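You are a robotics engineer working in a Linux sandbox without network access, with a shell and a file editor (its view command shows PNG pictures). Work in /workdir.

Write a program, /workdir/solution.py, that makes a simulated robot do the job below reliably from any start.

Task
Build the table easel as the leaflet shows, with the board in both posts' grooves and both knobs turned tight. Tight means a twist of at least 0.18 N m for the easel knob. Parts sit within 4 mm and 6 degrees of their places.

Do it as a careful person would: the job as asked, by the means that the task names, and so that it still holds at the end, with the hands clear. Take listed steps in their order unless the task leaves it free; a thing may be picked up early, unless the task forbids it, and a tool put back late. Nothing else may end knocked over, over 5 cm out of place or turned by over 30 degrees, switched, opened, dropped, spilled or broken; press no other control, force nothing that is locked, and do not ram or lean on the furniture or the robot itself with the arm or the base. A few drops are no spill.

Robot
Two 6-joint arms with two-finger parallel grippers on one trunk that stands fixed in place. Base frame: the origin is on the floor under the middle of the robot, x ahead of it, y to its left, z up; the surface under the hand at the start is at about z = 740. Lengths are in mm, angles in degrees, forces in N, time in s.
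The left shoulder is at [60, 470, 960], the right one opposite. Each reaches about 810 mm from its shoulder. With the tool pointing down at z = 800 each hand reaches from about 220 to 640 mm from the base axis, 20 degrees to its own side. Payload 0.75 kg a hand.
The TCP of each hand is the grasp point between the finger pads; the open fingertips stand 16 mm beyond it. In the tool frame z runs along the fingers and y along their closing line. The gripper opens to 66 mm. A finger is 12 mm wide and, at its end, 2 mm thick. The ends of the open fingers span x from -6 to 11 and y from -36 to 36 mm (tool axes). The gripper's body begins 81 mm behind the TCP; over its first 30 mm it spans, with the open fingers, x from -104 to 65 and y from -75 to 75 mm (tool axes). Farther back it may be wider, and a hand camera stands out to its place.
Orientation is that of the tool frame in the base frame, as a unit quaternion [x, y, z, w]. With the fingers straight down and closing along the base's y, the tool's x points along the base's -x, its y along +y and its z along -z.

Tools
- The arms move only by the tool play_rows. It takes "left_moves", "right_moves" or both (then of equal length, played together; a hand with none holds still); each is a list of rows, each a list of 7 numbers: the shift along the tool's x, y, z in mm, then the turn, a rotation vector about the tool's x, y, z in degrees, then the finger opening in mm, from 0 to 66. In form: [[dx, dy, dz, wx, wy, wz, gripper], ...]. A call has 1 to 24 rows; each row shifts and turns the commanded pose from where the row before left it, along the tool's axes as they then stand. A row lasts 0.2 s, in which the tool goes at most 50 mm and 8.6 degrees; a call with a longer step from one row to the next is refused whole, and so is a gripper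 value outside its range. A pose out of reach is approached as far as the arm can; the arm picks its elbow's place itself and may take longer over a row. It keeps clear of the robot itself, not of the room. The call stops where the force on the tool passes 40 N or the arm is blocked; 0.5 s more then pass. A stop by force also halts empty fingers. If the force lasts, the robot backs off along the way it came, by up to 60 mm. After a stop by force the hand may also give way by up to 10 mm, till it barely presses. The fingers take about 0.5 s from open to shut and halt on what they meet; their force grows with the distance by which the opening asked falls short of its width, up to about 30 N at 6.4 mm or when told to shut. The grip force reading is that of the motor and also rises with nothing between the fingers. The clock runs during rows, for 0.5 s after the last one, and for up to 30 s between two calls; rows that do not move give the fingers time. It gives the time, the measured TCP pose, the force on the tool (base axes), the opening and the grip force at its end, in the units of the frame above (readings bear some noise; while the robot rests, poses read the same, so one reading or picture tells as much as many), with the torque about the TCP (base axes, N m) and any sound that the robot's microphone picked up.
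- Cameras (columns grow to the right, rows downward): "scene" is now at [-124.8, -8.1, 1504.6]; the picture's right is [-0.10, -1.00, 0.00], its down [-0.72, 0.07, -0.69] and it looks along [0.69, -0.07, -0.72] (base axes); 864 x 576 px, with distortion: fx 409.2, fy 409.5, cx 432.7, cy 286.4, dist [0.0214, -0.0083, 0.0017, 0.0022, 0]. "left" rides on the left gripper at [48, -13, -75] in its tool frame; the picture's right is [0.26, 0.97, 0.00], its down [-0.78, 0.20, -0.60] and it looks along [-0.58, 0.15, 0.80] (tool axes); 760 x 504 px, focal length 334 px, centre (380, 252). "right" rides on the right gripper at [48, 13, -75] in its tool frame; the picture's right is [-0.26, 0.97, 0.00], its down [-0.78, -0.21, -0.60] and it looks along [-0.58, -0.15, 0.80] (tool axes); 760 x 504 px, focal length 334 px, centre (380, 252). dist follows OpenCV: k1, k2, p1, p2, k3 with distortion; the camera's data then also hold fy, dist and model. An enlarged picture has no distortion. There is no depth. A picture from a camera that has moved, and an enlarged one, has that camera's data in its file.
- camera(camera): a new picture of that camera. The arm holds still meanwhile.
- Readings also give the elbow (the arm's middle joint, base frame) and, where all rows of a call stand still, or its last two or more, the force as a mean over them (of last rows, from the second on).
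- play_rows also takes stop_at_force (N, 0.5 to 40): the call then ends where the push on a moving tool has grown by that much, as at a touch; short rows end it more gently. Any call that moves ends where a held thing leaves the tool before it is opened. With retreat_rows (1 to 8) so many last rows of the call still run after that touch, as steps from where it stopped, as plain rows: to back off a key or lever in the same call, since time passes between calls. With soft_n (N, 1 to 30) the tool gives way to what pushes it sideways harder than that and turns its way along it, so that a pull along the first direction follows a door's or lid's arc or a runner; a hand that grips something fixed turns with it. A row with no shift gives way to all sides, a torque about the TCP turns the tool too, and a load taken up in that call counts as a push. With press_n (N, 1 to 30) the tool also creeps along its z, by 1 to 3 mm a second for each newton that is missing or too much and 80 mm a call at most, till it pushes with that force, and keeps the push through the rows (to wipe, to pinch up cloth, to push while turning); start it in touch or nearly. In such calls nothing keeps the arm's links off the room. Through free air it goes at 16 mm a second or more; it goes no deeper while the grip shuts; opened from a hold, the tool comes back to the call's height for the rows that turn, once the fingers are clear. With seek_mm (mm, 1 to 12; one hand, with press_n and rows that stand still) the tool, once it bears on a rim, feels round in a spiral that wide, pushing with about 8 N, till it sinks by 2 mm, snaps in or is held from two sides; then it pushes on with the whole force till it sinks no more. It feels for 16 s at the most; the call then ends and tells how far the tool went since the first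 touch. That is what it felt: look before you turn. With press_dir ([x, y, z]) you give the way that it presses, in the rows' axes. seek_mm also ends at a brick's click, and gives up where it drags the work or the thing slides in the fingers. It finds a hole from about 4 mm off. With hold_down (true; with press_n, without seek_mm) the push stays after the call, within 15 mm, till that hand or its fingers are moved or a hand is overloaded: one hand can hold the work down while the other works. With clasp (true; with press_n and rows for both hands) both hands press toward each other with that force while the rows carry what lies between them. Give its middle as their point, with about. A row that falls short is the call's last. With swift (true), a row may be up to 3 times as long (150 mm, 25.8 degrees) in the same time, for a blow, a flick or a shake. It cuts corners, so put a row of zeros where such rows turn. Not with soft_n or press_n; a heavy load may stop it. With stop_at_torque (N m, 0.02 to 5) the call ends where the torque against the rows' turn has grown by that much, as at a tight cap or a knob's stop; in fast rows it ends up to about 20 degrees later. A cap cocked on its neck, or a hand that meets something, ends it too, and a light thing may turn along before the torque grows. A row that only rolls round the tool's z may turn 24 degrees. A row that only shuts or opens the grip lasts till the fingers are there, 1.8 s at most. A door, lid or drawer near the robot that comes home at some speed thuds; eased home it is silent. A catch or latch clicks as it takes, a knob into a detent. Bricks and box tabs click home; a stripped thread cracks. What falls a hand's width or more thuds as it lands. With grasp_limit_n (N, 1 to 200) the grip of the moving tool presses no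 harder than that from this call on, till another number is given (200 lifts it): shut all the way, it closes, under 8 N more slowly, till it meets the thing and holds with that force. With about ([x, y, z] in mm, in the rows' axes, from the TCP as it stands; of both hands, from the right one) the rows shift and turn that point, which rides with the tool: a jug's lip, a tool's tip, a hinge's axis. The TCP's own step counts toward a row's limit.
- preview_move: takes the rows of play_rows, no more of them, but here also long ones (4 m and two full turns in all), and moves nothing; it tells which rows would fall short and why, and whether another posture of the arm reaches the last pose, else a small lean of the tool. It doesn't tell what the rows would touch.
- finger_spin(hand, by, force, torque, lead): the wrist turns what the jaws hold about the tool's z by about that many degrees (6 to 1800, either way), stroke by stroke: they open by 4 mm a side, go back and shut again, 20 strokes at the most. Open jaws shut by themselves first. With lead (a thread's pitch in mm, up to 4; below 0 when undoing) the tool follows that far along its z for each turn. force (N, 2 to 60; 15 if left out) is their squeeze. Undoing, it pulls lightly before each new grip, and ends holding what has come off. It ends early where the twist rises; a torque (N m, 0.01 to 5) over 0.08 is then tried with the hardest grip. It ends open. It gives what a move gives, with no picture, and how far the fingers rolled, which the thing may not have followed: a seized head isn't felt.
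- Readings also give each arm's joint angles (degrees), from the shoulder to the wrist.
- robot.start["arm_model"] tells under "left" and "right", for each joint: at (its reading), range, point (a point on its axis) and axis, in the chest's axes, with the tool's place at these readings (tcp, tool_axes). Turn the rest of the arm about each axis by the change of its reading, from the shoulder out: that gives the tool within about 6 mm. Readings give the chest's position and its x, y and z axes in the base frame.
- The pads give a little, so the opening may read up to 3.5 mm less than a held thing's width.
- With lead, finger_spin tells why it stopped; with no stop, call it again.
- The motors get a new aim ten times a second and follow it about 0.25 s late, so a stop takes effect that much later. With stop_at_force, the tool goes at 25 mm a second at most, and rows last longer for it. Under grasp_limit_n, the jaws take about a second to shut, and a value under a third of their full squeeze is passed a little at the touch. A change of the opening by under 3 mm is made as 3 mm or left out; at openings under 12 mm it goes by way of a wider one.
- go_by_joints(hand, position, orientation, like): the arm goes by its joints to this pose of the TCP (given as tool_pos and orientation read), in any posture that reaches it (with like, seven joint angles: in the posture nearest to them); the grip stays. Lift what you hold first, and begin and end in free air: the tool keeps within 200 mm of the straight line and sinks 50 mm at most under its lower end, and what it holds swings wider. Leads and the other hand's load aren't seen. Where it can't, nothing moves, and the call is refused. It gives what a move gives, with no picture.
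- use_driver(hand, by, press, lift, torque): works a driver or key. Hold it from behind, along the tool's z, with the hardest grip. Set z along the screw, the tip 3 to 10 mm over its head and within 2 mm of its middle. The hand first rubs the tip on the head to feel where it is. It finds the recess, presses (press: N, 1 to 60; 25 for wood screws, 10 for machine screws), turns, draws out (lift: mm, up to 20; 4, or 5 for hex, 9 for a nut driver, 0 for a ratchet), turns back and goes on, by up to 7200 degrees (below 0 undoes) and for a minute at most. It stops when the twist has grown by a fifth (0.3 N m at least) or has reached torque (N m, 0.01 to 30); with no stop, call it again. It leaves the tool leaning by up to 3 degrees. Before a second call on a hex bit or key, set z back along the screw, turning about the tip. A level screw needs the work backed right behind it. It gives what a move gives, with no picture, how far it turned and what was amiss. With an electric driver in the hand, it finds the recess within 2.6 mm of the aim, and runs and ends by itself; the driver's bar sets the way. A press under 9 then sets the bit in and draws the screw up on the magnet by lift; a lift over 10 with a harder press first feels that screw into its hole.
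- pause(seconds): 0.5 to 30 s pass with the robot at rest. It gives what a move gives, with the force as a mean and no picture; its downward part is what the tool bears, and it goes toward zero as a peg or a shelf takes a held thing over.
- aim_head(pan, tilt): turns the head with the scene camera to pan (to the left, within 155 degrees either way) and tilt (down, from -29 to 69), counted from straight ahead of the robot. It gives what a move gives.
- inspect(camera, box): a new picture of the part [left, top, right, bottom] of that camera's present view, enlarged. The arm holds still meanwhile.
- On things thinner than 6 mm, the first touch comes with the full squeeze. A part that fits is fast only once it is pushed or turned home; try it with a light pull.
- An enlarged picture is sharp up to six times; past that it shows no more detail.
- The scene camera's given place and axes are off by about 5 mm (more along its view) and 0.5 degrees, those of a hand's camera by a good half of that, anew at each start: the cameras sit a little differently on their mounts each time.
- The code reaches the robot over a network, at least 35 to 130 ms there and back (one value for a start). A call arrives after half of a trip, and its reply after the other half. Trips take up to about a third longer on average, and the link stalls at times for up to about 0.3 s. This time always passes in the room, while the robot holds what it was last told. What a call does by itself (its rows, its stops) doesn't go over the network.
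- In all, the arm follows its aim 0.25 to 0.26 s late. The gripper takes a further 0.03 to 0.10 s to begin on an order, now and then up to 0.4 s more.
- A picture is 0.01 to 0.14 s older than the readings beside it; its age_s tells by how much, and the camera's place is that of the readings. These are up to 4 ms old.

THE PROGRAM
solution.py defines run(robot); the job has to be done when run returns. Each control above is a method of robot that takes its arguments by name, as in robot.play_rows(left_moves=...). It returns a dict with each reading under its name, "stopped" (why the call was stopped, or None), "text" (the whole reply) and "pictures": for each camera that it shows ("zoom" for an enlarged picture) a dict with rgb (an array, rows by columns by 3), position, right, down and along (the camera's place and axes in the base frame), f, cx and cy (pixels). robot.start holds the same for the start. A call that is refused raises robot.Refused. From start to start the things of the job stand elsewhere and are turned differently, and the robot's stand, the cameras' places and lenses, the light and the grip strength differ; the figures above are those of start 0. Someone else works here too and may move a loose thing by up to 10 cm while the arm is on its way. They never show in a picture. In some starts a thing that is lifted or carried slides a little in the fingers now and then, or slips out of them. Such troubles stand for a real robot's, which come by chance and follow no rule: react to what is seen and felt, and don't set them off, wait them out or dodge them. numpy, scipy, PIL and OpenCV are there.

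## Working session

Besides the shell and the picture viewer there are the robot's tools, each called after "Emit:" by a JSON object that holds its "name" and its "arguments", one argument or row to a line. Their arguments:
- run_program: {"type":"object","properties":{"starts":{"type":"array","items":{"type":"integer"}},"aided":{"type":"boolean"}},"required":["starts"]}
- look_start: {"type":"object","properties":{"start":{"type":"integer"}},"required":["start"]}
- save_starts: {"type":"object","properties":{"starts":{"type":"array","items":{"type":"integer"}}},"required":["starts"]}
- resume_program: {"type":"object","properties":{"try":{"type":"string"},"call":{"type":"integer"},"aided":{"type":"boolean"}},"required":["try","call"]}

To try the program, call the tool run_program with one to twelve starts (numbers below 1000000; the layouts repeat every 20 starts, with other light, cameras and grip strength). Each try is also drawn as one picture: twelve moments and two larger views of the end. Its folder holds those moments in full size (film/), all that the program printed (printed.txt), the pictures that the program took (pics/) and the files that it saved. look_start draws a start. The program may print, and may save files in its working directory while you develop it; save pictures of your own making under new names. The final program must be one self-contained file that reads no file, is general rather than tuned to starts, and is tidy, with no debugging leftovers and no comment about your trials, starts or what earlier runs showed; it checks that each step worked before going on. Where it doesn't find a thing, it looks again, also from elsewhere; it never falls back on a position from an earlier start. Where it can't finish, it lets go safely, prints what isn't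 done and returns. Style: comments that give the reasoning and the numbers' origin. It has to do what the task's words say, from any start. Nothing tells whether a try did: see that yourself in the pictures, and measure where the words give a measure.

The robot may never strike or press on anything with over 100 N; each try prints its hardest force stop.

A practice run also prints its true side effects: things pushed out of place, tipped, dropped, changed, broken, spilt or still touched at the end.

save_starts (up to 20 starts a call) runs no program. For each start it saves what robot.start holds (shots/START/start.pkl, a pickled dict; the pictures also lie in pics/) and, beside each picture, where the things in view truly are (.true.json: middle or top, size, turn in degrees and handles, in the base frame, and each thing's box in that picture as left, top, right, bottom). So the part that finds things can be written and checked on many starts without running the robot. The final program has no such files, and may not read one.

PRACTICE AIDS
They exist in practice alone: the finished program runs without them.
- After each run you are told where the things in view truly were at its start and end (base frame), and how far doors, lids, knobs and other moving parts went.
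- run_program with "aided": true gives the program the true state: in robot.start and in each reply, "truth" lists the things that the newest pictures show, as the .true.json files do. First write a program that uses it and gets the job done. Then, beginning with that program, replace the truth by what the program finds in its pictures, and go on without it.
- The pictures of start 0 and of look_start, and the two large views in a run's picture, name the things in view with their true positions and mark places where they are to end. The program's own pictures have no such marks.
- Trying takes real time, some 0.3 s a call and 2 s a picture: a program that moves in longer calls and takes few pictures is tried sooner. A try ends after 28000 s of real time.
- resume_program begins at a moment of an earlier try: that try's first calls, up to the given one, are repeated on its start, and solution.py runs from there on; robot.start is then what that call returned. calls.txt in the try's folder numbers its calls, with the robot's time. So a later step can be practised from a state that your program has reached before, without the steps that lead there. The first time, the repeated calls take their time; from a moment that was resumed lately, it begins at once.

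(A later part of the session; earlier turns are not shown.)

```bash
cd /workdir; cat src/40_kinematics.py src/50_arm.py
```

```text
# ---------------------------------------------------------------------------
# The arms' kinematics. Link lengths and ranges are those of robot.start["arm_model"].
# Joints: waist, shoulder, elbow, forearm roll, wrist pitch, wrist roll. The left arm's
# readings mirror the right one's; here both are counted as the right arm's.
# ---------------------------------------------------------------------------

SIDE = dict(left=1, right=-1)
UPPER_ARM = np.array([59.55, 0, 300])
FOREARM, WRIST_TO_TCP = 300.0, 199.8
JOINT_LOW = np.array([-175, -104, 2, -175, -105, -175])
JOINT_HIGH = np.array([175, 70, 178, 175, 126, 175])
JOINT_AXES = np.array([Z, Y, Y, X, Y, X])
FLANGE = frame(X, -Z, (WRIST_TO_TCP, 0, 0))


def shoulder(side):
    return np.array([60.0, 470.0 * side, 960.0])


def links(side, q):
    """The frames just after each joint, and the tool's."""
    steps = (shift(*shoulder(side)), np.eye(4), shift(*UPPER_ARM) @ turn(Y, -90), np.eye(4), shift(FOREARM), np.eye(4))
    frames, t = [], np.eye(4)
    for step, axis, angle in zip(steps, JOINT_AXES, q):
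        t = t @ step @ turn(axis, angle)
        frames.append(t)
    return frames + [t @ FLANGE]


def forward(side, q):
    return links(side, q)[-1]


def jacobian(side, q):
    """The tool's shift and turn, in the room's axes, for a degree of each joint."""
    frames = np.array(links(side, q))
    axes = np.einsum("jab,jb->ja", frames[:6, :3, :3], JOINT_AXES)
    return np.c_[np.radians(np.cross(axes, frames[6, :3, 3] - frames[:6, :3, 3])), axes].T


def postures(side, tool, margin=0.0):
    """The joint angles, elbow up, that give this pose and keep `margin` degrees from the stops."""
    wrist = apply(tool, [0, 0, -WRIST_TO_TCP]) - shoulder(side)
    out, span, upper = np.hypot(*wrist[:2]), np.linalg.norm(wrist), np.linalg.norm(UPPER_ARM)
    if not 60 < span < upper + FOREARM - 1e-3:
        return []
    rise = np.degrees(np.arctan2(wrist[2], out) + np.arccos((upper ** 2 + span ** 2 - FOREARM ** 2) / (2 * upper * span)))
    bend = np.degrees(np.arccos((span ** 2 - upper ** 2 - FOREARM ** 2) / (2 * upper * FOREARM)))
    crank = np.degrees(np.arctan2(UPPER_ARM[0], UPPER_ARM[2]))
    arm = [heading(wrist), 90 - rise - crank, bend + crank]
    r = (turn(Z, arm[0]) @ turn(Y, arm[1] + arm[2] - 90))[:3, :3].T @ tool[:3, :3] @ FLANGE[:3, :3].T
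    found = []
    for s in (1, -1):
        q = np.r_[arm, np.degrees([np.arctan2(s * r[1, 0], -s * r[2, 0]), s * np.arccos(np.clip(r[0, 0], -1, 1)),
                                   np.arctan2(s * r[0, 1], s * r[0, 2])])]
        if np.all((q > JOINT_LOW + margin) & (q < JOINT_HIGH - margin)):
            found.append(q)
    return found


def nearest_posture(side, tool, near, margin=0.0):
    return min(postures(side, tool, margin), key=lambda q: np.abs(q - near).sum(), default=None)


# ---------------------------------------------------------------------------
# An arm: where it truly is, and how to bring it somewhere in spite of sag and friction.
# ---------------------------------------------------------------------------

class Trouble(Exception):
    """A step went wrong; the hands can be freed and the step tried anew."""


class Arm:
    """`q` holds the joint readings, `tool` is the body at the tool's true pose.

    The two differ by `errors`: six joint offsets, the shift and turn of the shoulder, a shift of the TCP,
    and a leftover that holds only near the present posture. Each look improves them (a Kalman filter)."""
    # The readings are said to be some mm and 2 to 6 degrees off; nearly all of that sits in the wrist.
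    SPREAD = np.r_[0.8, 0.8, 0.8, 3, 3, 3, 6, 6, 4, 0.4, 0.4, 0.5, 1, 1, 1, 0.7, 0.7, 0.7, 0.18, 0.18, 0.18]
    # Link masses (kg) at their centres, for arms of this build: (joint before the link, mass, centre).
    MASSES = ((1, 0.8, (30, 0, 200)), (2, 0.32, (110, 0, 0)), (3, 0.4, (270, 0, 0)), (4, 0.12, (30, 0, 0)),
              (5, 0.65, (110, 0, 15)))
    SOFTNESS = np.array([0.7, 0.14, 0.15, 0.7, 0.45, 0])     # degrees that a joint gives for each N m
    FRICTION = np.array([0.26, 0.72, 0.48, 0.16, 0.1, 0.3])  # degrees by which a moving joint trails its aim
    SCATTER = np.array([0.04, 0.05, 0.05, 0.2, 0.15, 0.25])  # degrees by which it misses even so
    LEARNING = np.array([0.4, 0.4, 0.35, 0.12, 0.12, 0.12])  # the wrist's misses are mostly chance

    def __init__(self, robot, hand):
        self.robot, self.hand, self.side = robot, hand, SIDE[hand]
        self.mirror = np.array([-self.side, 1, 1, -self.side, 1, -self.side])
        self.errors, self.covariance = np.zeros(len(self.SPREAD)), np.diag(self.SPREAD ** 2)
        self.trails = np.array([-self.FRICTION, self.FRICTION])      # going down and going up
        self.tool = Body("tool", palm_shape(self.side))
        self.camera = Body("camera", parent=self.tool)
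        self.fingers = [Body("finger", finger_shape(s), parent=self.tool) for s in (-1, 1)]
        self.limbs = [Body("upper arm", UPPER_ARM_SHAPE), Body("forearm", FOREARM_SHAPE)]
        self.bodies = [self.tool, *self.fingers, *self.limbs]
        self.q = self.aim = self.held = self.grasp = self.origin = None
        self.read(robot.start)
        self.grip = self.opening

    # -- where it is

    def read(self, reply):
        self.opening = reply[self.hand + "_grip_width"]
        for finger, s in zip(self.fingers, (-1, 1)):
            finger.local = shift(0, s * self.opening / 2, 0)
        # Joints and pose are both rounded; together they give the joints more finely.
        joints = np.array(reply[self.hand + "_joint angles"])[[0, 1, 3, 4, 5, 6]] * self.mirror
        reading = pose(Rotation.from_quat(reply[self.hand + "_orientation"]).as_matrix(), reply[self.hand + "_tool_pos"])
        system = np.r_[jacobian(self.side, joints), 0.7 * np.eye(6)]
        miss = np.r_[difference(reading, forward(self.side, joints)), np.zeros(6)]
        q = joints + np.linalg.lstsq(system, miss, rcond=None)[0]
        if self.q is not None:
            kept = np.ones(len(self.SPREAD))
            kept[-6:] = np.exp(-np.abs(q - self.q).max() / 40)       # the leftover fades over some 40 degrees
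            self.errors = self.errors * kept
            self.covariance = self.covariance * np.outer(kept, kept) + np.diag((1 - kept ** 2) * self.SPREAD ** 2)
        self.q = q
        self.update_bodies()

    def update_bodies(self):
        self.tool.local = self.model(self.q)
        for limb, where in zip(self.limbs, self.limb_poses(self.q)):
            limb.local = where

    def model(self, q, errors=None):
        e = self.errors if errors is None else errors
        tool = twist(e[6:12], shoulder(self.side)) @ forward(self.side, q + e[:6]) @ shift(*e[12:15])
        return twist(e[15:], tool[:3, 3]) @ tool

    def limb_poses(self, q):
        frames = links(self.side, q + self.errors[:6])
        return frames[1], frames[3]

    def postures(self, tool, margin=0.0):
        """The joint readings at which the tool truly has this pose."""
        e = self.errors
        plain = inverse(twist(e[6:12], shoulder(self.side))) @ twist(-e[15:], tool[:3, 3]) @ tool @ shift(*-e[12:15])
        found = [q - e[:6] for q in postures(self.side, plain)]
        return [q for q in found if np.all((q > JOINT_LOW + margin) & (q < JOINT_HIGH - margin))]

    def posture(self, tool, near, margin=0.0):
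        """The same, in the posture that `near` has, or None."""
        q = min(self.postures(tool, margin), key=lambda q: np.abs(q - near).sum(), default=None)
        return q if q is not None and np.abs(q - near).max() < 70 else None

    def before_look(self):
        self.covariance[-6:, -6:] += 0.06 * np.diag(self.SPREAD[-6:] ** 2)
        self.gradient = np.array([difference(self.model(self.q, self.errors + step), self.tool.local) / 0.01
                                  for step in 0.01 * np.eye(len(self.errors))]).T
        self.tool.doubt = self.gradient @ self.covariance @ self.gradient.T

    def learn(self, fit):
        gain = self.covariance @ self.gradient.T @ np.linalg.inv(self.tool.doubt)
        self.errors = self.errors + gain @ fit.moved(self.tool)
        self.covariance = self.covariance - gain @ (self.tool.doubt - fit.doubt(self.tool)) @ gain.T
        self.errors[15:] += difference(self.tool.local, self.model(self.q))      # what the linear step missed
        self.update_bodies()

    # -- how it moves

    def sag(self, q):
        frames = links(self.side, q)
        torque = np.zeros(6)
        for j, (f, axis) in enumerate(zip(frames, JOINT_AXES)):
            for k, mass, centre in self.MASSES:
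                if k >= j:
                    torque[j] += np.cross(apply(frames[k], centre) - f[:3, 3], -9.81e-3 * mass * Z) @ f[:3, :3] @ axis
        return self.SOFTNESS * torque

    def aim_for(self, q, going=0.0):
        """The aim that brings the joints to q as they go this way, or that keeps them there."""
        share = np.clip(going / 0.06, -0.5, 0.5) + 0.5
        return q - self.sag(q) + share * self.trails[1] + (1 - share) * self.trails[0]

    def speeds(self, q, point):
        """The shift of a point of the tool for a degree of each joint."""
        speeds = jacobian(self.side, q + self.errors[:6])
        return speeds[:3] + np.cross(np.radians(speeds[3:].T), self.model(q)[:3, :3] @ point).T

    def lead(self, q, force, point=PINCH):
        """How far the aims must lie beyond q for a point of the tool to push with this force."""
        return self.SOFTNESS * np.degrees(force @ self.speeds(q, point)) / 1000

    def aims_along(self, path):
        """Each joint's aim leads it by its friction."""
        going = np.diff(path, axis=0)
        return [self.aim_for(q, way) for q, way in zip(path, [going[0], *going])]

    def jump(self, q, halvings=3):
        """Goes by the joints. The robot refuses wide swings, so those are made in halves."""
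        aim = self.aim_for(q, q - self.q)
        tool = forward(self.side, aim)
        try:
            reply = self.robot.go_by_joints(hand=self.hand, position=tool[:3, 3].tolist(),
                                            orientation=Rotation.from_matrix(tool[:3, :3]).as_quat().tolist(),
                                            like=np.insert(q * self.mirror, 2, 0).tolist())
        except self.robot.Refused as refusal:
            if not halvings:
                raise Trouble(f"the {self.hand} arm can't go there: {refusal}")
            self.jump((self.q + q) / 2, halvings - 1)
            return self.jump(q, halvings - 1)
        self.aim = aim
        self.take(reply)

    def take(self, reply):
        self.read(reply)
        if reply["stopped"]:
            self.aim = None
            raise Trouble(f"the {self.hand} arm was stopped: {reply['stopped']}")

    def rows(self, aims):
        """Rows are steps from the commanded pose, which is unknown after a stop till a jump sets it anew."""
        if self.aim is None:
            self.jump(self.q)
        tools = [forward(self.side, aim) for aim in (self.aim, *aims)]
        self.aim = aims[-1]
        steps = [inverse(a) @ b for a, b in zip(tools, tools[1:])]
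        return [[*step[:3, 3].tolist(), *rotvec(step).tolist(), float(self.grip)] for step in steps]

    def play(self, aims):
        rows = self.rows(aims)
        for start in range(0, len(rows), 24):
            try:
                self.take(self.robot.play_rows(**{self.hand + "_moves": rows[start:start + 24]}))
            except self.robot.Refused as refusal:
                self.aim = None
                raise Trouble(f"the {self.hand} arm can't move so: {refusal}")

    def trace(self, tools, near, margin=1.0):
        """The postures, one following from the other, for a run of poses; None if one is out of reach."""
        path = [near]
        for tool in tools:
            path.append(self.posture(tool, path[-1], margin))
            if path[-1] is None:
                return None
        return path[1:]

    def move(self, *tools, point=(0, 0, 0), pace=6.0, free=True):
        """Takes the tool's `point` in straight lines through its places in `tools`, by `pace` mm a row.
        At the end the aims fall back, so that the joints rest unstrained and don't creep."""
        steps = [self.tool.pose]
        for tool in tools:
            distance, angle = gap(tool, steps[-1], point)
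            count = int(max(distance / pace, 3 * angle / pace)) + 1
            steps += [blend(steps[-1], tool, k / count, point) for k in range(1, count + 1)]
        path = self.trace(steps, self.q)
        if path is None:
            raise Trouble(f"the {self.hand} arm doesn't reach along its way")
        aims = self.aims_along(path)
        self.play(aims[len(path) == 2:] + [aims[-1]] * 2 + [self.aim_for(path[-1])] * 2)
        if free:
            self.learn_friction(path[-1], path[-1] - path[-2])

    def learn_friction(self, wanted, going):
        """Only a move in free air tells how large the friction is."""
        miss = np.clip(wanted - self.q, -0.5, 0.5) * self.LEARNING * (np.abs(going) > 0.03)
        self.trails += miss * np.where([going < 0, going > 0], 1.0, 0.3)
        half = np.clip((self.trails[1] - self.trails[0]) / 2, 0.5 * self.FRICTION, 1.8 * self.FRICTION)
        self.trails = self.trails.mean(0) + np.array([-half, half])

    def nudge(self, tool, points, free=True):
        """A move of a few mm that brings the tool's `points` to their places in `tool`. Each joint that moves
        adds its own scatter, so only those are used that do more good than harm; the others keep their aims."""
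        here, speeds = self.tool.pose, jacobian(self.side, self.q + self.errors[:6])
        weights = np.array([1, 1, 0.5]) / np.sqrt(len(points))      # height matters less; a degree counts as 0.7 mm
        system = np.vstack([(speeds[:3].T + np.cross(np.radians(speeds[3:].T), here[:3, :3] @ p)).T * weights[:, None]
                            for p in points] + [0.7 * speeds[3:]])
        miss = np.r_[((apply(tool, points) - apply(here, points)) * weights).ravel(), 0.7 * difference(tool, here)[3:]]
        choices = []
        for used in np.array(list(itertools.product((0, 1), repeat=6)))[1:]:
            step = np.linalg.lstsq(system * used, miss, rcond=None)[0] * used
            choices.append((np.sum((system @ step - miss) ** 2) + np.sum((system * used * self.SCATTER) ** 2), step))
        step = min(choices, key=lambda choice: choice[0])[1]
        path = np.linspace(self.q, self.q + step, int(np.linalg.norm(miss) / 1.5) + 2)
        aims = self.aims_along(path)[len(path) == 2:]
        aims += [aims[-1]] * 2 + [self.aim_for(path[-1])] * 2
        self.play([aim if self.aim is None else np.where(step == 0, self.aim, aim) for aim in aims])
        note("      nudge", step, "miss", self.q - path[-1])
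        if free:
            self.learn_friction(path[-1], step)

    def settle(self, tool, points, tolerance, tries):
        for _ in range(tries):
            miss = (apply(tool, points) - apply(self.tool.pose, points)) * (1, 1, 0.5)
            if np.linalg.norm(miss, axis=1).max() < tolerance and gap(tool, self.tool.pose)[1] < 1.2:
                return
            self.nudge(tool, points)

    def press(self, point, forces, shake):
        """Pushes straight down at a point of the tool, row by row with these forces. Aiming lower instead would
        push sideways too, as the joints differ in softness. Waist and wrist shake the point by `shake` mm."""
        speeds = self.speeds(self.q, point)
        going = np.zeros(6)
        going[1:3] = np.linalg.lstsq(speeds[:, 1:3], -Z, rcond=None)[0]
        swing = (self.FRICTION + np.minimum(shake / np.linalg.norm(speeds, axis=0), shake)) * (1, 0, 0, 1, 1, 1) * (shake > 0)
        periods = np.array([7, 1, 1, 9, 11, 5])
        aims = [self.aim_for(self.q, going) + self.lead(self.q, -force * Z, point) + swing * np.sin(2 * np.pi * k / periods)
                for k, force in enumerate(forces)]
        self.play(aims + [self.aim_for(self.q, going) + self.lead(self.q, -forces[-1] * Z, point)] * 2)

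    def roll(self, angle, push=0.0):
        """Turns the last joint alone while the hand pushes down with `push` N. Gives the twist in N m that
        the joint's motor then holds, its own friction included."""
        if self.aim is None:
            self.jump(self.q)
        start = self.aim_for(self.q) + self.lead(self.q, -push * Z)
        start[5] = self.aim[5]
        count = int(abs(angle) / 18) + 1
        rows = self.rows([start]) + [[0, 0, 0, 0, 0, angle / count, float(self.grip)]] * count
        self.aim = start + (0, 0, 0, 0, 0, angle)
        reply = self.robot.play_rows(**{self.hand + "_moves": rows})
        self.take(reply)
        return -np.dot(reply[self.hand + "_moment"], forward(self.side, self.q)[:3, 2])

    def relax(self):
        """Takes the strain out of the joints where they stand."""
        rest = self.aim_for(self.q)
        self.play(np.linspace(rest if self.aim is None else self.aim, rest, 5)[1:])

    def set_grip(self, opening, force=200):
        self.grip = opening
        still = [0, 0, 0, 0, 0, 0, float(opening)]
        self.take(self.robot.play_rows(**{self.hand + "_moves": [still] * 3}, grasp_limit_n=force))
```

```bash
cd /workdir; cat src/60_eyes.py
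```

```text
# ---------------------------------------------------------------------------
# What is known of the room, and how it is found and kept up to date.
# ---------------------------------------------------------------------------

KIT = dict(tray=2, base=1, board=1, roll=1, rail=1, post=2, fork=2, cup=2, knob=2)
WORK_AREA = ((180, -700), (720, 700))      # what the hands can reach of the table
FIRM = 0.4      # of a thing that is where it should be, about twice this share of edges is found; of others half


def turns(axis, count, first=np.eye(4)):
    return [turn(axis, 360 * k / count) @ first for k in range(count)]


# The ways each thing can rest, that of the kit as delivered first. Those that share a silhouette
# form a group, listed with the turn after which that silhouette repeats.
RESTS = dict(
    tray=[(180, [np.eye(4)])],
    base=[(180, turns(Z, 2))],
    board=[(180, [turn(X, -90)])],
    roll=[(180, [turn(Y, 90)])],
    rail=[(180, [np.eye(4)]), (180, [turn(X, 90)])],
    post=[(180, [r for roll in turns(Z, 4) for r in turns(Z, 2, turn(Y, -90) @ roll)]), (90, turns(Z, 4))],
    fork=[(180, turns(Z, 2, turn(X, -90))), (180, turns(Z, 2, turn(Y, 90))), (180, [np.eye(4), turn(X, 180)])],
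    cup=[(1, [np.eye(4), turn(X, 180)]), (180, turns(Z, 2, turn(Y, 90)))],
    knob=[(1, [turn(Z, a) @ up for up in (np.eye(4), turn(X, 180)) for a in (0, 20, 40)]), (180, turns(Z, 2, turn(Y, 90)))])


def resting(shape, rotation):
    """The pose with this rotation that has the shape's middle over the origin and its lowest point on z = 0."""
    centred = rotation @ shift(*-shape.middle)
    return shift(0, 0, -apply(centred, shape.corners)[:, 2].min()) @ centred


def middle(body):
    return apply(body.pose, body.shape.middle)


def corners(body):
    return apply(body.pose, body.shape.corners)


def covers(body, point, margin=0.0):
    """Whether a point lies over a flat, oblong body."""
    local = apply(inverse(body.pose), [*point[:2], TABLE])
    return bool(np.all(np.abs(local[:2]) < body.shape.corners[:, :2].max(0) + margin))


class Room:
    def __init__(self, robot):
        self.robot = robot
        self.arms = [Arm(robot, hand) for hand in SIDE]
        self.head = Body("head")
        self.things, self.lost = [], []
        self.near_edge = None

    @property
    def base(self):
        return next(thing for thing in self.things + self.lost if thing.name == "base")

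    def all(self, kind):
        return [thing for thing in self.things if thing.name == kind]

    def holder(self, thing):
        return next((arm for arm in self.arms if arm.held is thing), None)

    def bodies(self):
        return self.things + [body for arm in self.arms for body in arm.bodies]

    # -- pictures

    def fit_camera(self, arm):
        """The hand's camera sits some mm off its stated place; the fingers in its picture tell by how much."""
        picture = self.robot.camera(camera=arm.hand)["pictures"][arm.hand]
        arm.balance = white_balance(picture["rgb"])
        arm.camera.local = inverse(forward(arm.side, arm.q)) @ stated_pose(picture)
        arm.camera.allow(2.5, 0.3)
        Fit([View(picture, arm.camera)], arm.fingers, [arm.camera])

    def hand_view(self, arm):
        return View(self.robot.camera(camera=arm.hand)["pictures"][arm.hand], arm.camera, balance=arm.balance)

    def face_table(self):
        self.robot.aim_head(pan=0, tilt=52)         # from 750 mm above the table and 550 mm short of its middle
        picture = self.robot.camera(camera="scene")["pictures"]["scene"]
        self.whole = View(picture, self.head, stated_pose(picture))
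        left, top, right, bottom = self.box(cuboid(*zip(*WORK_AREA), [TABLE]), 0)
        self.balance = white_balance(picture["rgb"][top:bottom, left:right])

    def box(self, points, margin):
        """The part of the scene camera's picture round these points, in its shape and enlarged six times at most."""
        pixels, depth = self.whole.project(points)
        size = self.whole.size
        spare = margin * self.whole.focal[0] / depth.mean()
        extent = size * np.clip(((np.ptp(pixels, axis=0) + 2 * spare) / size).max(), 1 / 6, 1)
        corner = np.clip((pixels.min(0) + pixels.max(0) - extent) / 2, 0, size - extent)
        return [int(v) for v in (*corner, *(corner + extent))]

    def scene_view(self, points, margin=30):
        picture = self.robot.inspect(camera="scene", box=self.box(points, margin))["pictures"]["zoom"]
        return View(picture, self.head, stated_pose(picture), self.balance)

    def wide_view(self):
        return self.scene_view(cuboid(*zip(*WORK_AREA), [TABLE]), 0)

    # -- following what is known

    def fit(self, views, arms=()):
        """Fits all parts, and the hands that took pictures, to these views."""
        fingers = [finger for arm in arms for finger in arm.fingers]
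        return Fit(views, self.parts() + fingers, self.parts() + [arm.tool for arm in arms], self.bodies())

    def look(self, arms, spots=(), wanted=()):
        """Takes a picture from each of these hands and an enlarged one round each group of points, and learns
        from them where things are and how the arms are off. The `wanted` things have to show where expected."""
        views = [self.hand_view(arm) for arm in arms] + [self.scene_view(points) for points in spots]
        for arm in arms:
            arm.before_look()
        fit = self.fit(views, arms)
        astray = [thing for thing in wanted if fit.firmness(thing) < FIRM]
        if astray:
            trace_fit(fit, "astray")
            fit.undo()
            for thing in astray:
                self.refind(thing, views)
            fit = self.fit(views, arms)
        trace_fit(fit)
        for thing in astray:
            if fit.firmness(thing) < FIRM:
                fit.undo()
                raise Trouble(f"the {thing.name} isn't where it was expected")
        for arm in arms:
            arm.learn(fit)
        for thing in self.things:
            if fit.lengths([thing])[0] > 40:
                thing.doubt = thing.play

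    def refind(self, thing, views):
        """Tries poses round the expected one: a held part slides and swings between the pads, a loose one
        shifts on its floor, and one that was let go over its place drops into it."""
        expected, holder = thing.local, self.holder(thing)
        if holder:
            down = -holder.tool.pose[2, :3] * (1, 0, 1)
            guesses = [shift(*down * slide) @ turn(Y, swing, PINCH) @ expected
                       for slide in (-5, 0, 6, 12) for swing in (0, -7, 7, -15, 15, -25, 25)]
            doubt = variances((3, 0.5, 3), (1.5, 4, 1.5))
        else:
            guesses = [shift(x, y) @ expected for x, y in itertools.product((0, -9, 9), repeat=2)] + thing.guesses
            doubt = variances((4, 4, 2), (2, 2, 4))
        results = []
        for guess in guesses:
            thing.local, thing.doubt = guess, doubt
            fit = Fit(views, [thing], [thing], self.bodies())
            results.append((fit.score(thing), thing.local, fit.firmness(thing) * (fit.lengths([thing])[0] > 20)))
        _, best, firmness = max(results, key=lambda result: result[0])
        note("   refind", thing.name, round(firmness, 2), difference(best, expected, thing.pivot))
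        thing.local = best if firmness >= FIRM else expected
        thing.loosen(1, 1)
        return firmness >= FIRM

    def stands(self, thing, views, length=0.0):
        """Whether these views show a thing just where it is thought to be, with at least so many mm of its edges."""
        fit = Fit(views, [thing], [thing], self.bodies())
        there = fit.firmness(thing) >= FIRM and fit.lengths([thing])[0] >= length
        if not there:
            fit.undo()
        return there

    def review(self):
        """With the arms out of the way: what isn't where it was thought to be is looked for anew.
        The base comes first, since the parts in it go with it."""
        wide = self.wide_view()
        for tray in self.all("tray"):
            self.follow_tray(tray, wide)
        fit = self.fit([wide])
        trace_fit(fit)
        doubtful = [part for part in self.parts() if not self.holder(part) and (part.guesses or fit.firmness(part) < 1.3 * FIRM)]
        fit.undo()      # the wide picture is too coarse to improve on the closer ones
        for part in sorted(doubtful, key=lambda part: part.name != "base"):
            if self.base in self.lost and self.base in part.lineage():
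                continue
            views = [self.scene_view(corners(part))]
            if not self.stands(part, views) and not self.refind(part, views):
                note("   lost", part.name, middle(part))
                self.things.remove(part)
                self.lost.append(part)
                if part is self.base:
                    self.search("base", wide, self.scene_view)
            part.guesses = []
        self.complete(wide, self.scene_view)

    def follow_tray(self, tray, wide):
        """A tray's pale edges are faint, so it is taken to have moved only if it fits much better elsewhere."""
        fit = Fit([wide], [tray], [tray], self.bodies())
        found, expected = fit.lengths([tray])
        if found < 0.3 * expected:
            self.things.remove(tray)
            self.lost.append(tray)
            if not self.search("tray", wide, self.scene_view):
                self.things.append(self.lost.pop())

    def missing(self):
        return [kind for kind, count in KIT.items() for _ in range(count - len(self.all(kind)))]

    def complete(self, wide, close_up):
        """Looks for all that is missing; for what was lost, first where it was last seen."""
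        for thing in self.lost[:]:
            view = close_up(corners(thing))
            if view.shows(corners(thing)).all() and self.stands(thing, [view], thing.shape.radius * 2):
                self.lost.remove(thing)
                self.things.append(thing)
        return [self.search(kind, wide, close_up) for kind in self.missing()]

    # -- finding things

    def floor(self, kind, point):
        """The height that a thing rests at there. The board's ribs are 12 mm high, the roll's cradle 2 mm."""
        if kind not in ("tray", "base"):
            if any(covers(base, point) for base in self.all("base")):
                return BASE_TOP
            if any(covers(tray, point) for tray in self.all("tray")):
                return TRAY_FLOOR + dict(board=12, roll=2).get(kind, 0)
        return TABLE

    def area(self):
        """The trays stand a little in from the table's near edge; its wooden front lies nearer than they."""
        if self.near_edge is None and len(self.all("tray")) == 2:
            self.near_edge = min(corners(tray)[:, 0].min() for tray in self.all("tray"))
        return ((self.near_edge - 12, WORK_AREA[0][1]), WORK_AREA[1]) if self.near_edge else WORK_AREA

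    def parts(self):
        return [thing for thing in self.things if thing.name != "tray"]

    def lay(self, thing):
        """A loose thing may shift and turn in the plane."""
        thing.attach(None)
        thing.allow((0.7, 0.7, 0.25), (0.1, 0.1, 0.5 if thing.name != "knob" else 3), thing.shape.middle)

    def search(self, kind, wide, close_up):
        """Looks for one more thing of this kind in the view `wide`; `close_up` gives a view of some points."""
        shape, eye = SHAPES[kind], wide.pose[:3, 3]
        for period, rotations in RESTS[kind]:
            rest = resting(shape, rotations[0])
            usual = TABLE if kind in ("tray", "base") else TRAY_FLOOR + 12 * (kind == "board")
            lift = apply(rest, shape.middle)[2]
            results = []
            for _, x, y, angle in sightings(wide, shape, rest, usual, period, self.area(), self.things)[:6]:
                ray = np.array([x, y, usual + lift]) - eye
                spot = eye + ray * (BASE_TOP + lift - eye[2]) / ray[2]
                floor = self.floor(kind, spot if self.floor(kind, spot) == BASE_TOP else (x, y))
                spot = eye + ray * (floor + lift - eye[2]) / ray[2]
                place = shift(*spot[:2], floor) @ turn(Z, angle)
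                view = close_up(apply(place @ rest, shape.corners))
                results.append(max((self.test(kind, place @ resting(shape, r), view) for r in rotations), key=lambda r: r[0]))
                note("   cand", kind, np.round([_, x, y, angle], 2), np.round(results[-1][:2], 2))
                if results[-1][1] > 0.7:
                    break
            score, support, thing, view = max(results, key=lambda r: r[1], default=(0, 0, None, None))
            if support > (0.35 if kind == 'tray' else 0.5):
                self.add(thing)
                return view
        return None

    def add(self, found):
        """A thing that was lost keeps its body, so that whatever is attached to it follows."""
        thing = next((thing for thing in self.lost if thing.name == found.name), found)
        if thing is not found:
            self.lost.remove(thing)
            note("   found", thing.name, middle(found), found.pose[2, :3])
        thing.pose = found.pose
        self.lay(thing)
        self.things.append(thing)

    def test(self, kind, where, view):
        """How well a thing fits near this pose: its score, and the share of its edges that is found.
        The camera's place is least sure along its view, so the thing may go that way for the fit."""
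        thing = Body(kind, SHAPES[kind], where)
        thing.allow((6, 6, 0), (0, 0, 12 if kind == "knob" else 5), thing.shape.middle)
        height, sight = middle(thing)[2], unit(middle(thing) - view.pose[:3, 3])
        thing.doubt = thing.play + block_diag(np.outer(sight, sight) * (0.01 * gap(where, view.pose)[0]) ** 2, np.zeros((3, 3)))
        fit = Fit([view], [thing], [thing], self.bodies())
        score, (found, expected) = fit.score(thing), fit.lengths([thing])
        thing.pose = shift(*sight * (height - middle(thing)[2]) / sight[2]) @ thing.pose
        return score, found / max(expected, thing.shape.radius * 3), thing, view

    def take_stock(self):
        """Finds the kit. Things of known size on a level table also show how the head's camera is off."""
        wide = self.wide_view()
        views = [view for view in self.complete(wide, self.scene_view) if view]
        self.head.allow((5, 5, 7), 0.5, wide.pose[:3, 3])
        for things, free in ((self.parts(), [self.head]), (self.all("tray"), [])):
            for thing in things:
                thing.doubt = variances((8, 8, 0), (0, 0, 3))
            fit = Fit(views, things, things + free, self.bodies())
            trace_fit(fit)
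        for thing in self.things:
            thing.doubt = thing.play
        self.near_edge = None       # to be taken anew from the trays as they are now known
```

```bash
cd /workdir; cat src/70_plan.py
```

```text
# ---------------------------------------------------------------------------
# Planning: room to move, ways between postures, and the choice of hand and grasp.
# ---------------------------------------------------------------------------

STANDOFF = 40.0     # from here the fingers go straight in
HOVER = 14.0        # a part is first held this far over the rim that it is to enter
SPIN_STANDOFF = 28.0        # over the knobs the arms have little height to spare
STROKE = 155.0      # the wrist rolls from this far back to this far on
TIGHT = 1.0         # the least clearance that a plan may have
# A square foot has 0.5 mm of play in its hole, less than the arm can be aimed to. Tilted, its lowest corner dips
# into the hole from 3 mm off, is drawn into the hole's corner, and stays there while the part is set upright.
# Each step: mm along the diagonal past the hole's corner, mm over the rim, share of the tilt.
CORNER_FIRST = ((-5, 5, 1), (-5, 2, 1), (-5, -2.8, 1), (5, -2.8, 1), (5, -5, 0.55), (5, -7.5, 0.2), (2, -12, 0))
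FEET = dict(post=(11, 11, 0), fork=(17, 6, 0))
# The table, and the robot's own platform, which ends 115 mm ahead of the shoulders.
FURNITURE = Body("furniture", block_shape(cuboid((150, 900), (-900, 900), (TABLE - 60, TABLE)),
                                          cuboid((-300, 175), (-620, 620), (TABLE, 836))))
WALL_SHAPE = block_shape(cuboid((0, 300), (-700, 700), (TABLE, TABLE + 290)))


def clearance(movers, obstacles, enough=30.0):
    """The least distance between two lists of (shape, pose), or `enough` if that is less."""
    least = enough
    for shape, where in movers:
        centre = apply(where, shape.middle)
        for other, there in obstacles:
            if np.linalg.norm(centre - apply(there, other.middle)) > shape.radius + other.radius + least:
                continue
            relative = inverse(there) @ where
            for a, b, t in ((shape, other, relative), (other, shape, inverse(relative))):
                points, near = apply(t, a.skin), apply(t, a.middle)
                for solid in b.solids:
                    if solid.distance(near) < a.radius + least:
                        least = min(least, solid.distance(points).min())
    return least


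def hand_at(arm, tool, opening):
    return [(arm.tool.shape, tool)] + [(f.shape, tool @ shift(0, s * opening / 2)) for f, s in zip(arm.fingers, (-1, 1))]


def limbs_at(arm, q):
    return [(limb.shape, where) for limb, where in zip(arm.limbs, arm.limb_poses(q))]


def strain(q):
    """What speaks against a posture: a straight elbow or wrist, where small moves take large turns,
    and joints near their stops."""
    to_stop = np.minimum(q - JOINT_LOW, JOINT_HIGH - q).min()
    return 12 * ramp(q[2], 50, 20) ** 2 + 14 * ramp(abs(q[4]), 28, 6) ** 2 + 6 * ramp(to_stop, 20, 3) + abs(q[3]) / 45


def pinches(kind):
    """Where a part may be gripped: (point, closing axis, width, what speaks against it), in its own axes."""
    if kind == "fork":
        return ([((0, 0, z), X, 34, abs(z - 46) / 5) for z in (38, 46, 54)]
                + [((0, 0, z), Y, 12, 1 + abs(z - 42) / 5) for z in (34, 42)])
    if kind == "post":      # near the middle its weight twists it least; the top is for a hand from above
        return [((0, 0, z), axis, 22, (z - 95) / 25 + against)
                for z in (100, 112, 124, 136, 148, 160) for axis, against in ((Y, 0), (X, 1))]
    if kind == "rail":
        return [((x, 0, 0), axis, width, abs(x) / 6) for x in (-15, 0, 15) for axis, width in ((Y, 24), (Z, 12))]
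    if kind == "roll":
        return [((0, 0, z), t[:3, 0], 42, abs(z) / 4) for z in (-12, 0, 12) for t in turns(Z, 24)[:12]]
    if kind == "cup":
        return [((0, 0, z), t[:3, 0], 44, abs(z - 38) / 8) for z in (38, 44) for t in turns(Z, 16)[:8]]
    if kind == "knob":
        return [((0, 0, KNOB_GRIP), t[:3, 1], 33, 0) for t in turns(Z, 12)[:6]]


class Grasp:
    """The tool's pose in a part's frame, with the fingers closing along `axis` on `point`."""

    def __init__(self, point, axis, approach, width, cost=0.0, spare=14):
        self.local = frame(approach, np.cross(axis, approach), point) @ shift(*-PINCH)
        self.point, self.axis, self.width, self.cost = np.array(point, float), axis, width, cost
        self.opening, self.standoff, self.extra_rise = min(width + spare, 66), STANDOFF, 0

    def holds(self, opening):
        """The pads give by 3.5 mm at most."""
        return opening > max(1.0, self.width - 4.5)

    def approach(self, where):
        """The tool's poses from the standoff to the grasp on a part at this pose."""
        return [where @ self.local @ shift(0, 0, -back) for back in (self.standoff, STANDOFF / 2, 0)]


class Scoop(Grasp):
    """The board lies on ribs, and the hand is too wide to take it level. So the hand, wide open and sloping
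    as little as it can, slides its lower finger under a long edge. That finger lifts the edge as it closes."""
    BITE = 18.0       # of the board between the fingers: at a slope of 30 degrees that fills the gap under it

    def __init__(self, edge, offset, skew, side, slope):
        inward = turn(Y, skew)[:3, :3] @ (-edge * Z)
        self.rim = np.array([offset, 0, edge * BOARD_HEIGHT / 2])
        super().__init__(self.rim + inward * (self.BITE - FINGER_TIP + PINCH[2]), side * Y, inward, 4,
                         abs(offset) / 6 + abs(skew) / 10 + (slope - 22) / 1.5, spare=62)
        self.edge, self.slope = edge, slope
        self.extra_rise = BOARD_HEIGHT * np.sin(np.radians(slope)) - self.opening / 2

    def approach(self, where):
        """Down to the floor before the edge, and in under it."""
        out, rim = where[:3, 2] * self.edge, apply(where, self.rim)
        tool = turn(np.cross(out, Z), self.slope, rim) @ where @ self.local
        # The board is 4 mm thick, and at the bite the finger's face has fallen back by 1.5 mm.
        under = shift(0, 0, -1.5) @ tool @ shift(0, np.sign(tool[2, 1]) * (self.opening / 2 + 1.5))
        before = shift(*(self.BITE + 8) * out) @ under
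        return [shift(0, 0, STANDOFF) @ before, before, under]


def grasps(kind, where):
    """The grasps with the fingers closing about level, and not from below, on a part at this pose.
    On a thin part they are raised till the fingertips keep 1.5 mm off the floor."""
    if kind == "board":
        return [Scoop(*choice) for choice in
                itertools.product((-1, 1), range(-28, 29, 14), range(-45, 46, 9), (-1, 1), (24, 27, 30, 33, 37))]
    found = []
    up = where[2, :3]
    floor = (SHAPES[kind].corners @ up).min()
    for point, axis, width, cost in pinches(kind):
        if abs(axis @ up) < 0.14:
            steepest = -unit(up - axis * (axis @ up))
            for tilt, side in itertools.product(range(-90, 91, 5 if kind == "fork" else 10), (-1, 1)):
                approach = turn(axis, tilt)[:3, :3] @ steepest
                below = (FINGER_TIP - PINCH[2]) * np.cos(np.radians(tilt)) + 5 * abs(np.sin(np.radians(tilt)))
                lift = max(0, floor + 1.5 + below - up @ point)
                found.append(Grasp(point + lift * up, side * axis, approach, width, cost + lift / 3 + abs(tilt) / 40,
                                   12 if kind == "fork" else 14))
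                # A post taken end-on reaches deep into the hand, which has to start from beyond it.
                x, _, z = apply(inverse(found[-1].local), SHAPES[kind].skin).T
                found[-1].standoff = max(STANDOFF, FINGER_TIP + 12 - z[np.abs(x - PINCH[0]) < 22].min(initial=0))
    return found


def spin_pose(knob, x):
    """The tool's pose for spinning a knob. The pads' middle lies 3.5 mm off the wrist's axis; 1.5 mm of that
    are granted to them, lest they squeeze the knob out, and the soft arm follows the wobble."""
    return frame(-Z, x, apply(knob.pose, (0, 0, KNOB_GRIP))) @ shift(-1.5, 0, -PINCH[2])


class Goal:
    """A place for a part: its pose in `parent`, how far it slides in from above, the points that go in first,
    the turns that leave it the same, and the goals `under` it. `part` is what has been put there."""

    def __init__(self, title, kind, parent, local, depth, tips=((0, 0, 0),), alike=(np.eye(4),), under=()):
        self.title, self.kind, self.parent, self.local = title, kind, parent, local
        self.depth, self.alike, self.under = depth, alike, under
        self.tips = np.array(tips, float)
        self.hover = depth + (STUD_LENGTH + 8 if kind == "board" else HOVER)     # the board comes in over the studs
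        self.bite = min(3, depth / 2)       # so deep in, a part has surely passed the rim
        self.part, self.tight = None, kind != "knob"

    @property
    def done(self):
        return bool(self.part and self.tight)

    def supports(self):
        return [goal.part for goal in self.under if goal.part] or [self.parent]

    def met_by(self, part, slack=1.0):
        """The task allows 4 mm and 6 degrees; a quarter of that is kept for what the pictures get wrong.
        A knob may be anywhere on its thread, and wobbles till the thread has caught."""
        miss, tilt = self.miss(part.pose), gap(part.pose, self.nearest(part.pose))[1]
        if self.kind == "knob" and self.depth:
            miss[:, 2], tilt = miss[:, 2] - np.clip(miss[:, 2], -THREAD_LENGTH, 0), tilt / 2
        return part.name == self.kind and np.linalg.norm(miss, axis=1).max() < 3 * slack and tilt < 4.5 * slack

    def poses(self):
        place = self.parent.pose @ self.local
        return [place @ same for same in self.alike]

    def nearest(self, where):
        """The pose here that is most like `where`; a round part keeps its spin."""
        end = max(self.poses(), key=lambda end: np.sum(end[:3, :3] * where[:3, :3]))
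        return end @ turn(Z, rotvec(inverse(end) @ where)[2]) if self.kind in ("roll", "cup", "knob") else end

    def marks(self):
        """Where the tips belong."""
        return apply(self.parent.pose @ self.local, self.tips)

    def tips_of(self, where):
        """Where they are on a part at this pose."""
        return apply(where @ inverse(self.nearest(where)), self.marks())

    def miss(self, where):
        return self.tips_of(where) - self.marks()


Plan = namedtuple("Plan", "cost arm part grasp start goal end arrival")


class Planner:
    def __init__(self, room):
        self.room = room
        self.lot = np.random.default_rng(0)
        self.whim = 0.0     # how much chance adds to a plan's cost, so that what failed isn't just repeated

    def obstacles(self, arm, without=()):
        """Beyond the trays stands the leaflet, 265 mm high; a wall there keeps the hands off it."""
        far = max((corners(tray)[:, 0].max() for tray in self.room.all("tray")), default=WORK_AREA[1][0] - 150)
        wall = (WALL_SHAPE, shift(far + 15))
        others = [body for other in self.room.arms if other is not arm for body in other.bodies]
        return [wall] + placed(body for body in self.room.things + others + [FURNITURE] if body not in without)

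    def way(self, arm, goal):
        """Postures through which the arm gets to `goal` by its joints. Where it can't go straight, it is
        raised at the shoulder or folded at the elbow on the way; failing that, detours are drawn by lot.
        The way keeps 25 mm from everything. Its ends have less, and it leaves them as steeply as it can."""
        obstacles = self.obstacles(arm, [arm.held])
        outposts = np.r_[[PINCH], apply(arm.held.local, arm.held.shape.corners) if arm.held else np.zeros((0, 3))]

        def room_at(q):
            tool = arm.model(q)
            load = [(arm.held.shape, tool @ arm.held.local)] if arm.held else []
            return clearance(hand_at(arm, tool, arm.opening) + limbs_at(arm, q) + load, obstacles, 25)

        ends = [(apply(arm.model(q), outposts), room_at(q)) for q in (arm.q, goal)]
        known = {}

        def free(a, b, slack, slope):
            count = int(np.abs(b - a) @ (10, 10, 8, 5, 6, 3) / 22) + 2     # mm that the hand goes for a degree
            for share in sorted(np.arange(1, count + 1) / count, key=lambda s: abs(s - 0.5)):
                q = a + (b - a) * share
                if q.tobytes() not in known:
                    inside = np.all((q > JOINT_LOW) & (q < JOINT_HIGH))
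                    known[q.tobytes()] = room_at(q) if inside else -np.inf, apply(arm.model(q), outposts)
                room, points = known[q.tobytes()]
                if all(room < min(25, at_end - 1.5 + slope * max(0, np.linalg.norm(points - end, axis=1).max() - slack))
                       for end, at_end in ends):
                    return False
            return True

        def escapes(q):
            """Straight up, and straight back along the fingers and then up."""
            tool = arm.model(q)
            runs = [[shift(0, 0, 70) @ tool], [shift(0, 0, 15) @ tool @ shift(0, 0, -60)]]
            return [[]] + [run for run in (arm.trace(run, q) for run in runs) if run]

        lifts = [size * np.array(way) for size in (7, 14, 24, 36) for way in ((0, -1, 0, 0, 1, 0), (0, -1.3, 0.8, 0, 0.5, 0))]
        detours = []
        for out, back in itertools.product(escapes(arm.q), escapes(goal)):
            a, b = [arm.q, *out][-1], [goal, *back][-1]
            middles = [[]] + [vias for lift in lifts for vias in ([a + lift], [b + lift], [a + lift, b + lift])]
            middles += [[a + u, (a + b) / 2 + lifts[-1] + self.lot.normal(0, (15, 10, 15, 30, 25, 30)), b + v]
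                        for u, v in self.lot.choice(lifts, (8, 2))]
            detours += [[arm.q, *out, *vias, *back, goal] for vias in middles]
        detours.sort(key=lambda path: np.abs(np.diff(path, axis=0)).sum() + 25 * len(path))
        for paths in (detours[:80], detours[80:]):
            for steepness, path in itertools.product(((8, 0.5), (25, 0.25), (120, 0.25)), paths):
                if all(free(a, b, *steepness) for a, b in zip(path, path[1:])):
                    return path[1:]
        raise Trouble(f"no free way for the {arm.hand} arm")

    def reach(self, arm, tools):
        """The least strain with which the arm goes through these poses, and its posture at the first."""
        best = (np.inf, None)
        for q in arm.postures(tools[0], 4):
            path = arm.trace(tools, q, 4)
            if path and np.abs(np.diff(path, axis=0)).max() < 45:
                best = min(best, (max(map(strain, path)), q), key=lambda b: b[0])
        return best

    def room_for(self, arm, q, tools, opening, obstacles):
        """Clearance of the hand on a run of poses. The fingertips are well known and may come nearer."""
        least = np.inf
        for tool, q in zip(tools, arm.trace(tools, q)):
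            hand = hand_at(arm, tool, opening)
            least = min(least, clearance(hand[:1] + limbs_at(arm, q), obstacles, 14) - 4, clearance(hand[1:], obstacles, 8) + 2)
            if least < TIGHT - 3:
                break
        return least

    def unseen(self, arm, tool, points):
        """The share of these points that lie outside the picture of the hand's camera."""
        x, y, z = apply(inverse(tool @ arm.camera.local), points).T
        return np.mean((np.abs(x) > 1.05 * z) | (np.abs(y) > 0.7 * z))

    def screened(self, arm, tool, opening, points):
        """The share of the room round these points that the hand hides from the head's camera."""
        around = np.vstack([point + extrude(circle(8, count=6), 0, 8) for point in points])
        return hidden(around, self.room.whole.pose[:3, 3], hand_at(arm, tool, opening)).mean()

    def setting(self, tool, goal, grasp):
        """The tool's poses from over the goal down to it and back off it."""
        return [shift(0, 0, goal.hover) @ tool, shift(0, 0, goal.depth / 2) @ tool, tool,
                tool @ shift(0, 0, -grasp.standoff / 2), tool @ shift(0, 0, -grasp.standoff)]

    def retreat(self, arm, far):
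        """The roomiest way to back the open fingers off what they held: along them, rising more or less."""
        here, obstacles, options = arm.tool.pose, self.obstacles(arm), []
        for back, up in itertools.product((far, 0.6 * far, 0.25 * far), (0, 12, 25, 45)):
            tools = [shift(0, 0, up * share) @ here @ shift(0, 0, -back * share) for share in (0.3, 0.6, 1)]
            if back + up >= 0.6 * far and arm.trace(tools, arm.q, 2):
                least = np.mean([self.room_for(arm, arm.q, [tool], arm.opening, obstacles) for tool in tools])
                options.append((min(least, 5) + (back - up / 3) / 15, tools[-1]))
        return max(options, key=lambda option: option[0], default=(0, here))[1]

    def leaning(self, arm, goal, signs, tilt):
        """The tool's poses that bring a square foot into its hole by one corner, and that corner in the tool's axes."""
        rim = shift(0, 0, goal.depth) @ goal.nearest(arm.held.pose)
        corner, out = apply(rim, np.multiply(FEET[goal.kind], signs)), rim[:3, :3] @ unit(signs)
        upright = rim @ inverse(arm.held.local)
        return ([shift(*along * out + up * Z) @ turn(np.cross(Z, out), share * tilt, corner) @ upright
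                 for along, up, share in CORNER_FIRST], apply(inverse(upright), corner))

    def leanings(self, arm, goal):
        """The corners and tilts that the arm has reach and room for, the easiest first."""
        found, obstacles = [], self.obstacles(arm, [arm.held])
        for signs in itertools.product((-1, 1), (-1, 1), [0]) if goal.kind in FEET else ():
            for tilt in (20, 14):
                tools = self.leaning(arm, goal, signs, tilt)[0]
                path = arm.trace(tools, arm.q, 3)
                if path and self.room_for(arm, arm.q, tools, arm.opening, obstacles) > TIGHT:
                    found.append((max(map(strain, path)) + np.abs(path[0] - arm.q).max() / 8 - tilt, signs, tilt))
                    break
        return [choice[1:] for choice in sorted(found)]

    def transfer(self, part, start, rise, goal, options=None):
        """The best plan to take a part from the pose `start`, out of which it has to rise so far, to a goal.
        If it is in a hand already, only its pose at the goal is left to choose."""
        plans = []
        holder = self.room.holder(part)

        def taking(grasp):
            tools = grasp.approach(start)
            return tools + [shift(0, 0, rise + grasp.extra_rise) @ tools[-1]]

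        for arm in [holder] if holder else self.room.arms:
            tried = {}      # on a round part many grasps and turns come to the same pose of the hand
            for grasp in [arm.grasp] if holder else grasps(part.name, start) if options is None else options:
                cost, q = (0, arm.q) if holder else self.reach(arm, taking(grasp))
                for end in goal.poses() if q is not None else ():
                    tool = end @ grasp.local
                    if tool[2, 2] < 0.1 + 0.3 * bool(holder):
                        key = (tool.round(1) + 0).tobytes()
                        if key not in tried:
                            more, there = self.reach(arm, self.setting(tool, goal, grasp))
                            tried[key] = more + 4 * self.unseen(arm, tool, goal.marks()), there
                        more, there = tried[key]
                        if there is not None:
                            chance = self.whim * self.lot.random()
                            plans.append(Plan(grasp.cost + cost + more + chance, arm, part, grasp, q, goal, end, there))
        best, known = None, {}
        needed = TIGHT - 3 * bool(holder)       # once the part is in the hand, the margins may be used up
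        for plan in sorted(plans, key=lambda plan: plan.cost):
            if best and plan.cost >= best.cost:
                break
            arm, grasp = plan.arm, plan.grasp
            obstacles = self.obstacles(arm, [part])
            if (arm, grasp) not in known:
                own = clearance(hand_at(arm, grasp.local, grasp.opening), [(part.shape, np.eye(4))])
                known[arm, grasp] = np.inf if holder else (own > 2.5) * self.room_for(
                    arm, plan.start, taking(grasp), grasp.opening, obstacles)
            least = known[arm, grasp]
            if least > needed:
                tools = self.setting(plan.end @ grasp.local, goal, grasp)
                least = min(least, self.room_for(arm, plan.arrival, tools, grasp.opening, obstacles))
            if least > needed:
                screened = self.screened(arm, shift(0, 0, goal.depth + 6) @ tools[2], grasp.width, goal.marks() + goal.depth * Z)
                plan = plan._replace(cost=plan.cost + 6 * ramp(least, 8, TIGHT) ** 2 + 3 * screened)
                best = min(best or plan, plan, key=lambda plan: plan.cost)
        return best

    def spinning(self, knob):
        """The arm that best reaches a knob from straight above, and its posture there with the wrist wound back."""
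        options = []
        for arm in self.room.arms:
            tools = [shift(0, 0, up) @ spin_pose(knob, -X) for up in (SPIN_STANDOFF, 0)]
            cost, q = self.reach(arm, tools)
            if q is not None:
                options.append((cost, arm, np.r_[q[:5], -STROKE]))
        if not options:
            raise Trouble("no hand reaches the knob from above")
        return min(options, key=lambda option: option[0])[1:]

    def wall_run(self, arm, wall, path, within, back):
        """The tool's poses that hold a wall of the base along its path, after and before one 40 mm off it.
        The hand leans `back` from the posts by about so many degrees, and further to keep its wrist `within` so many
        mm of the shoulder: freely along the wall, since the pads pivot on it, and a little across it, since they taper."""
        along, across = np.radians(list(itertools.product(range(-50, 51, 2), range(-10, 11, 2)))).T
        leaning = unit(np.outer(np.tan(along), np.cross(wall.axis, Z)) + np.outer(np.tan(across), wall.axis) - Z)
        tools, liked = [], np.radians(back) * np.cross(wall.axis, Z)[1]
        for where in path:
            spot, ways = apply(where, wall.point), leaning @ where[:3, :3].T
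            far = np.linalg.norm(spot - (WRIST_TO_TCP + PINCH[2]) * ways - shoulder(arm.side), axis=1) - within
            way = ways[np.argmin(np.maximum(far, 0) ** 2 + (60 * (along - liked)) ** 2 + (150 * across) ** 2)]
            tools.append(frame(way, np.cross(where[:3, :3] @ wall.axis, way), spot) @ shift(*-PINCH))
        return [tools[0] @ shift(0, 0, -STANDOFF), *tools, tools[-1] @ shift(0, 0, -STANDOFF)]

    def drag(self, base, path):
        """For each arm a grasp on the wall between a cup's recess and the base's edge, and its poses and
        postures along the path; None if the hands can't both follow it."""
        pairs, load = [], [part for part in self.room.things if part.parent is base]
        for sides in ((-1, 1), (1, -1)):
            choices = [[], []]
            for arm, side, options in zip(self.room.arms, sides, choices):
                obstacles = self.obstacles(arm, [base, *load])
                walls = (((side * 114.5, CUP_Y, -8), X, 21), ((side * CUP_X, -80.5, -8), Y, 11))
                for (point, axis, width), flip, within, back in itertools.product(
                        walls, (-1, 1), (575, 540, 480), (0, 20, 35) if load else [0]):
                    wall = Grasp(point, flip * axis, -Z, width)
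                    tools = self.wall_run(arm, wall, path, within, back)
                    cost, q = self.reach(arm, tools)
                    if q is None:
                        continue
                    postures = arm.trace(tools, q)
                    if all(self.room_for(arm, q, [tool], wall.opening, obstacles + [(part.shape, where @ part.local) for part in load])
                           > TIGHT for q, tool, where in zip(postures, tools, [path[0], *path, path[-1]])):
                        options.append((cost + 4 * max(1 + tool[2, 2] for tool in tools), wall, tools, postures))
            pairs += itertools.product(*choices)
        best = (np.inf, None)
        for pair in sorted(pairs, key=lambda pair: pair[0][0] + pair[1][0]):
            cost, least = pair[0][0] + pair[1][0], 30
            for k in range(0, len(path) + 2, 2):
                if least > 8 and cost + (30 - least) / 4 < best[0]:
                    least = clearance(*(hand_at(arm, tools[k], wall.opening) + limbs_at(arm, postures[k])
                                        for arm, (_, wall, tools, postures) in zip(self.room.arms, pair)), least)
            if least > 8 and cost + (30 - least) / 4 < best[0]:
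                best = (cost + (30 - least) / 4, [option[1:] for option in pair])
        if best[1]:
            note("drag", round(best[0], 1), [(o[0].point, o[2][0].round(), o[2][-1].round(), round(max(angle_between(t[:3, 2], -Z) for t in o[1]))) for o in best[1]])
        return best[1]
```

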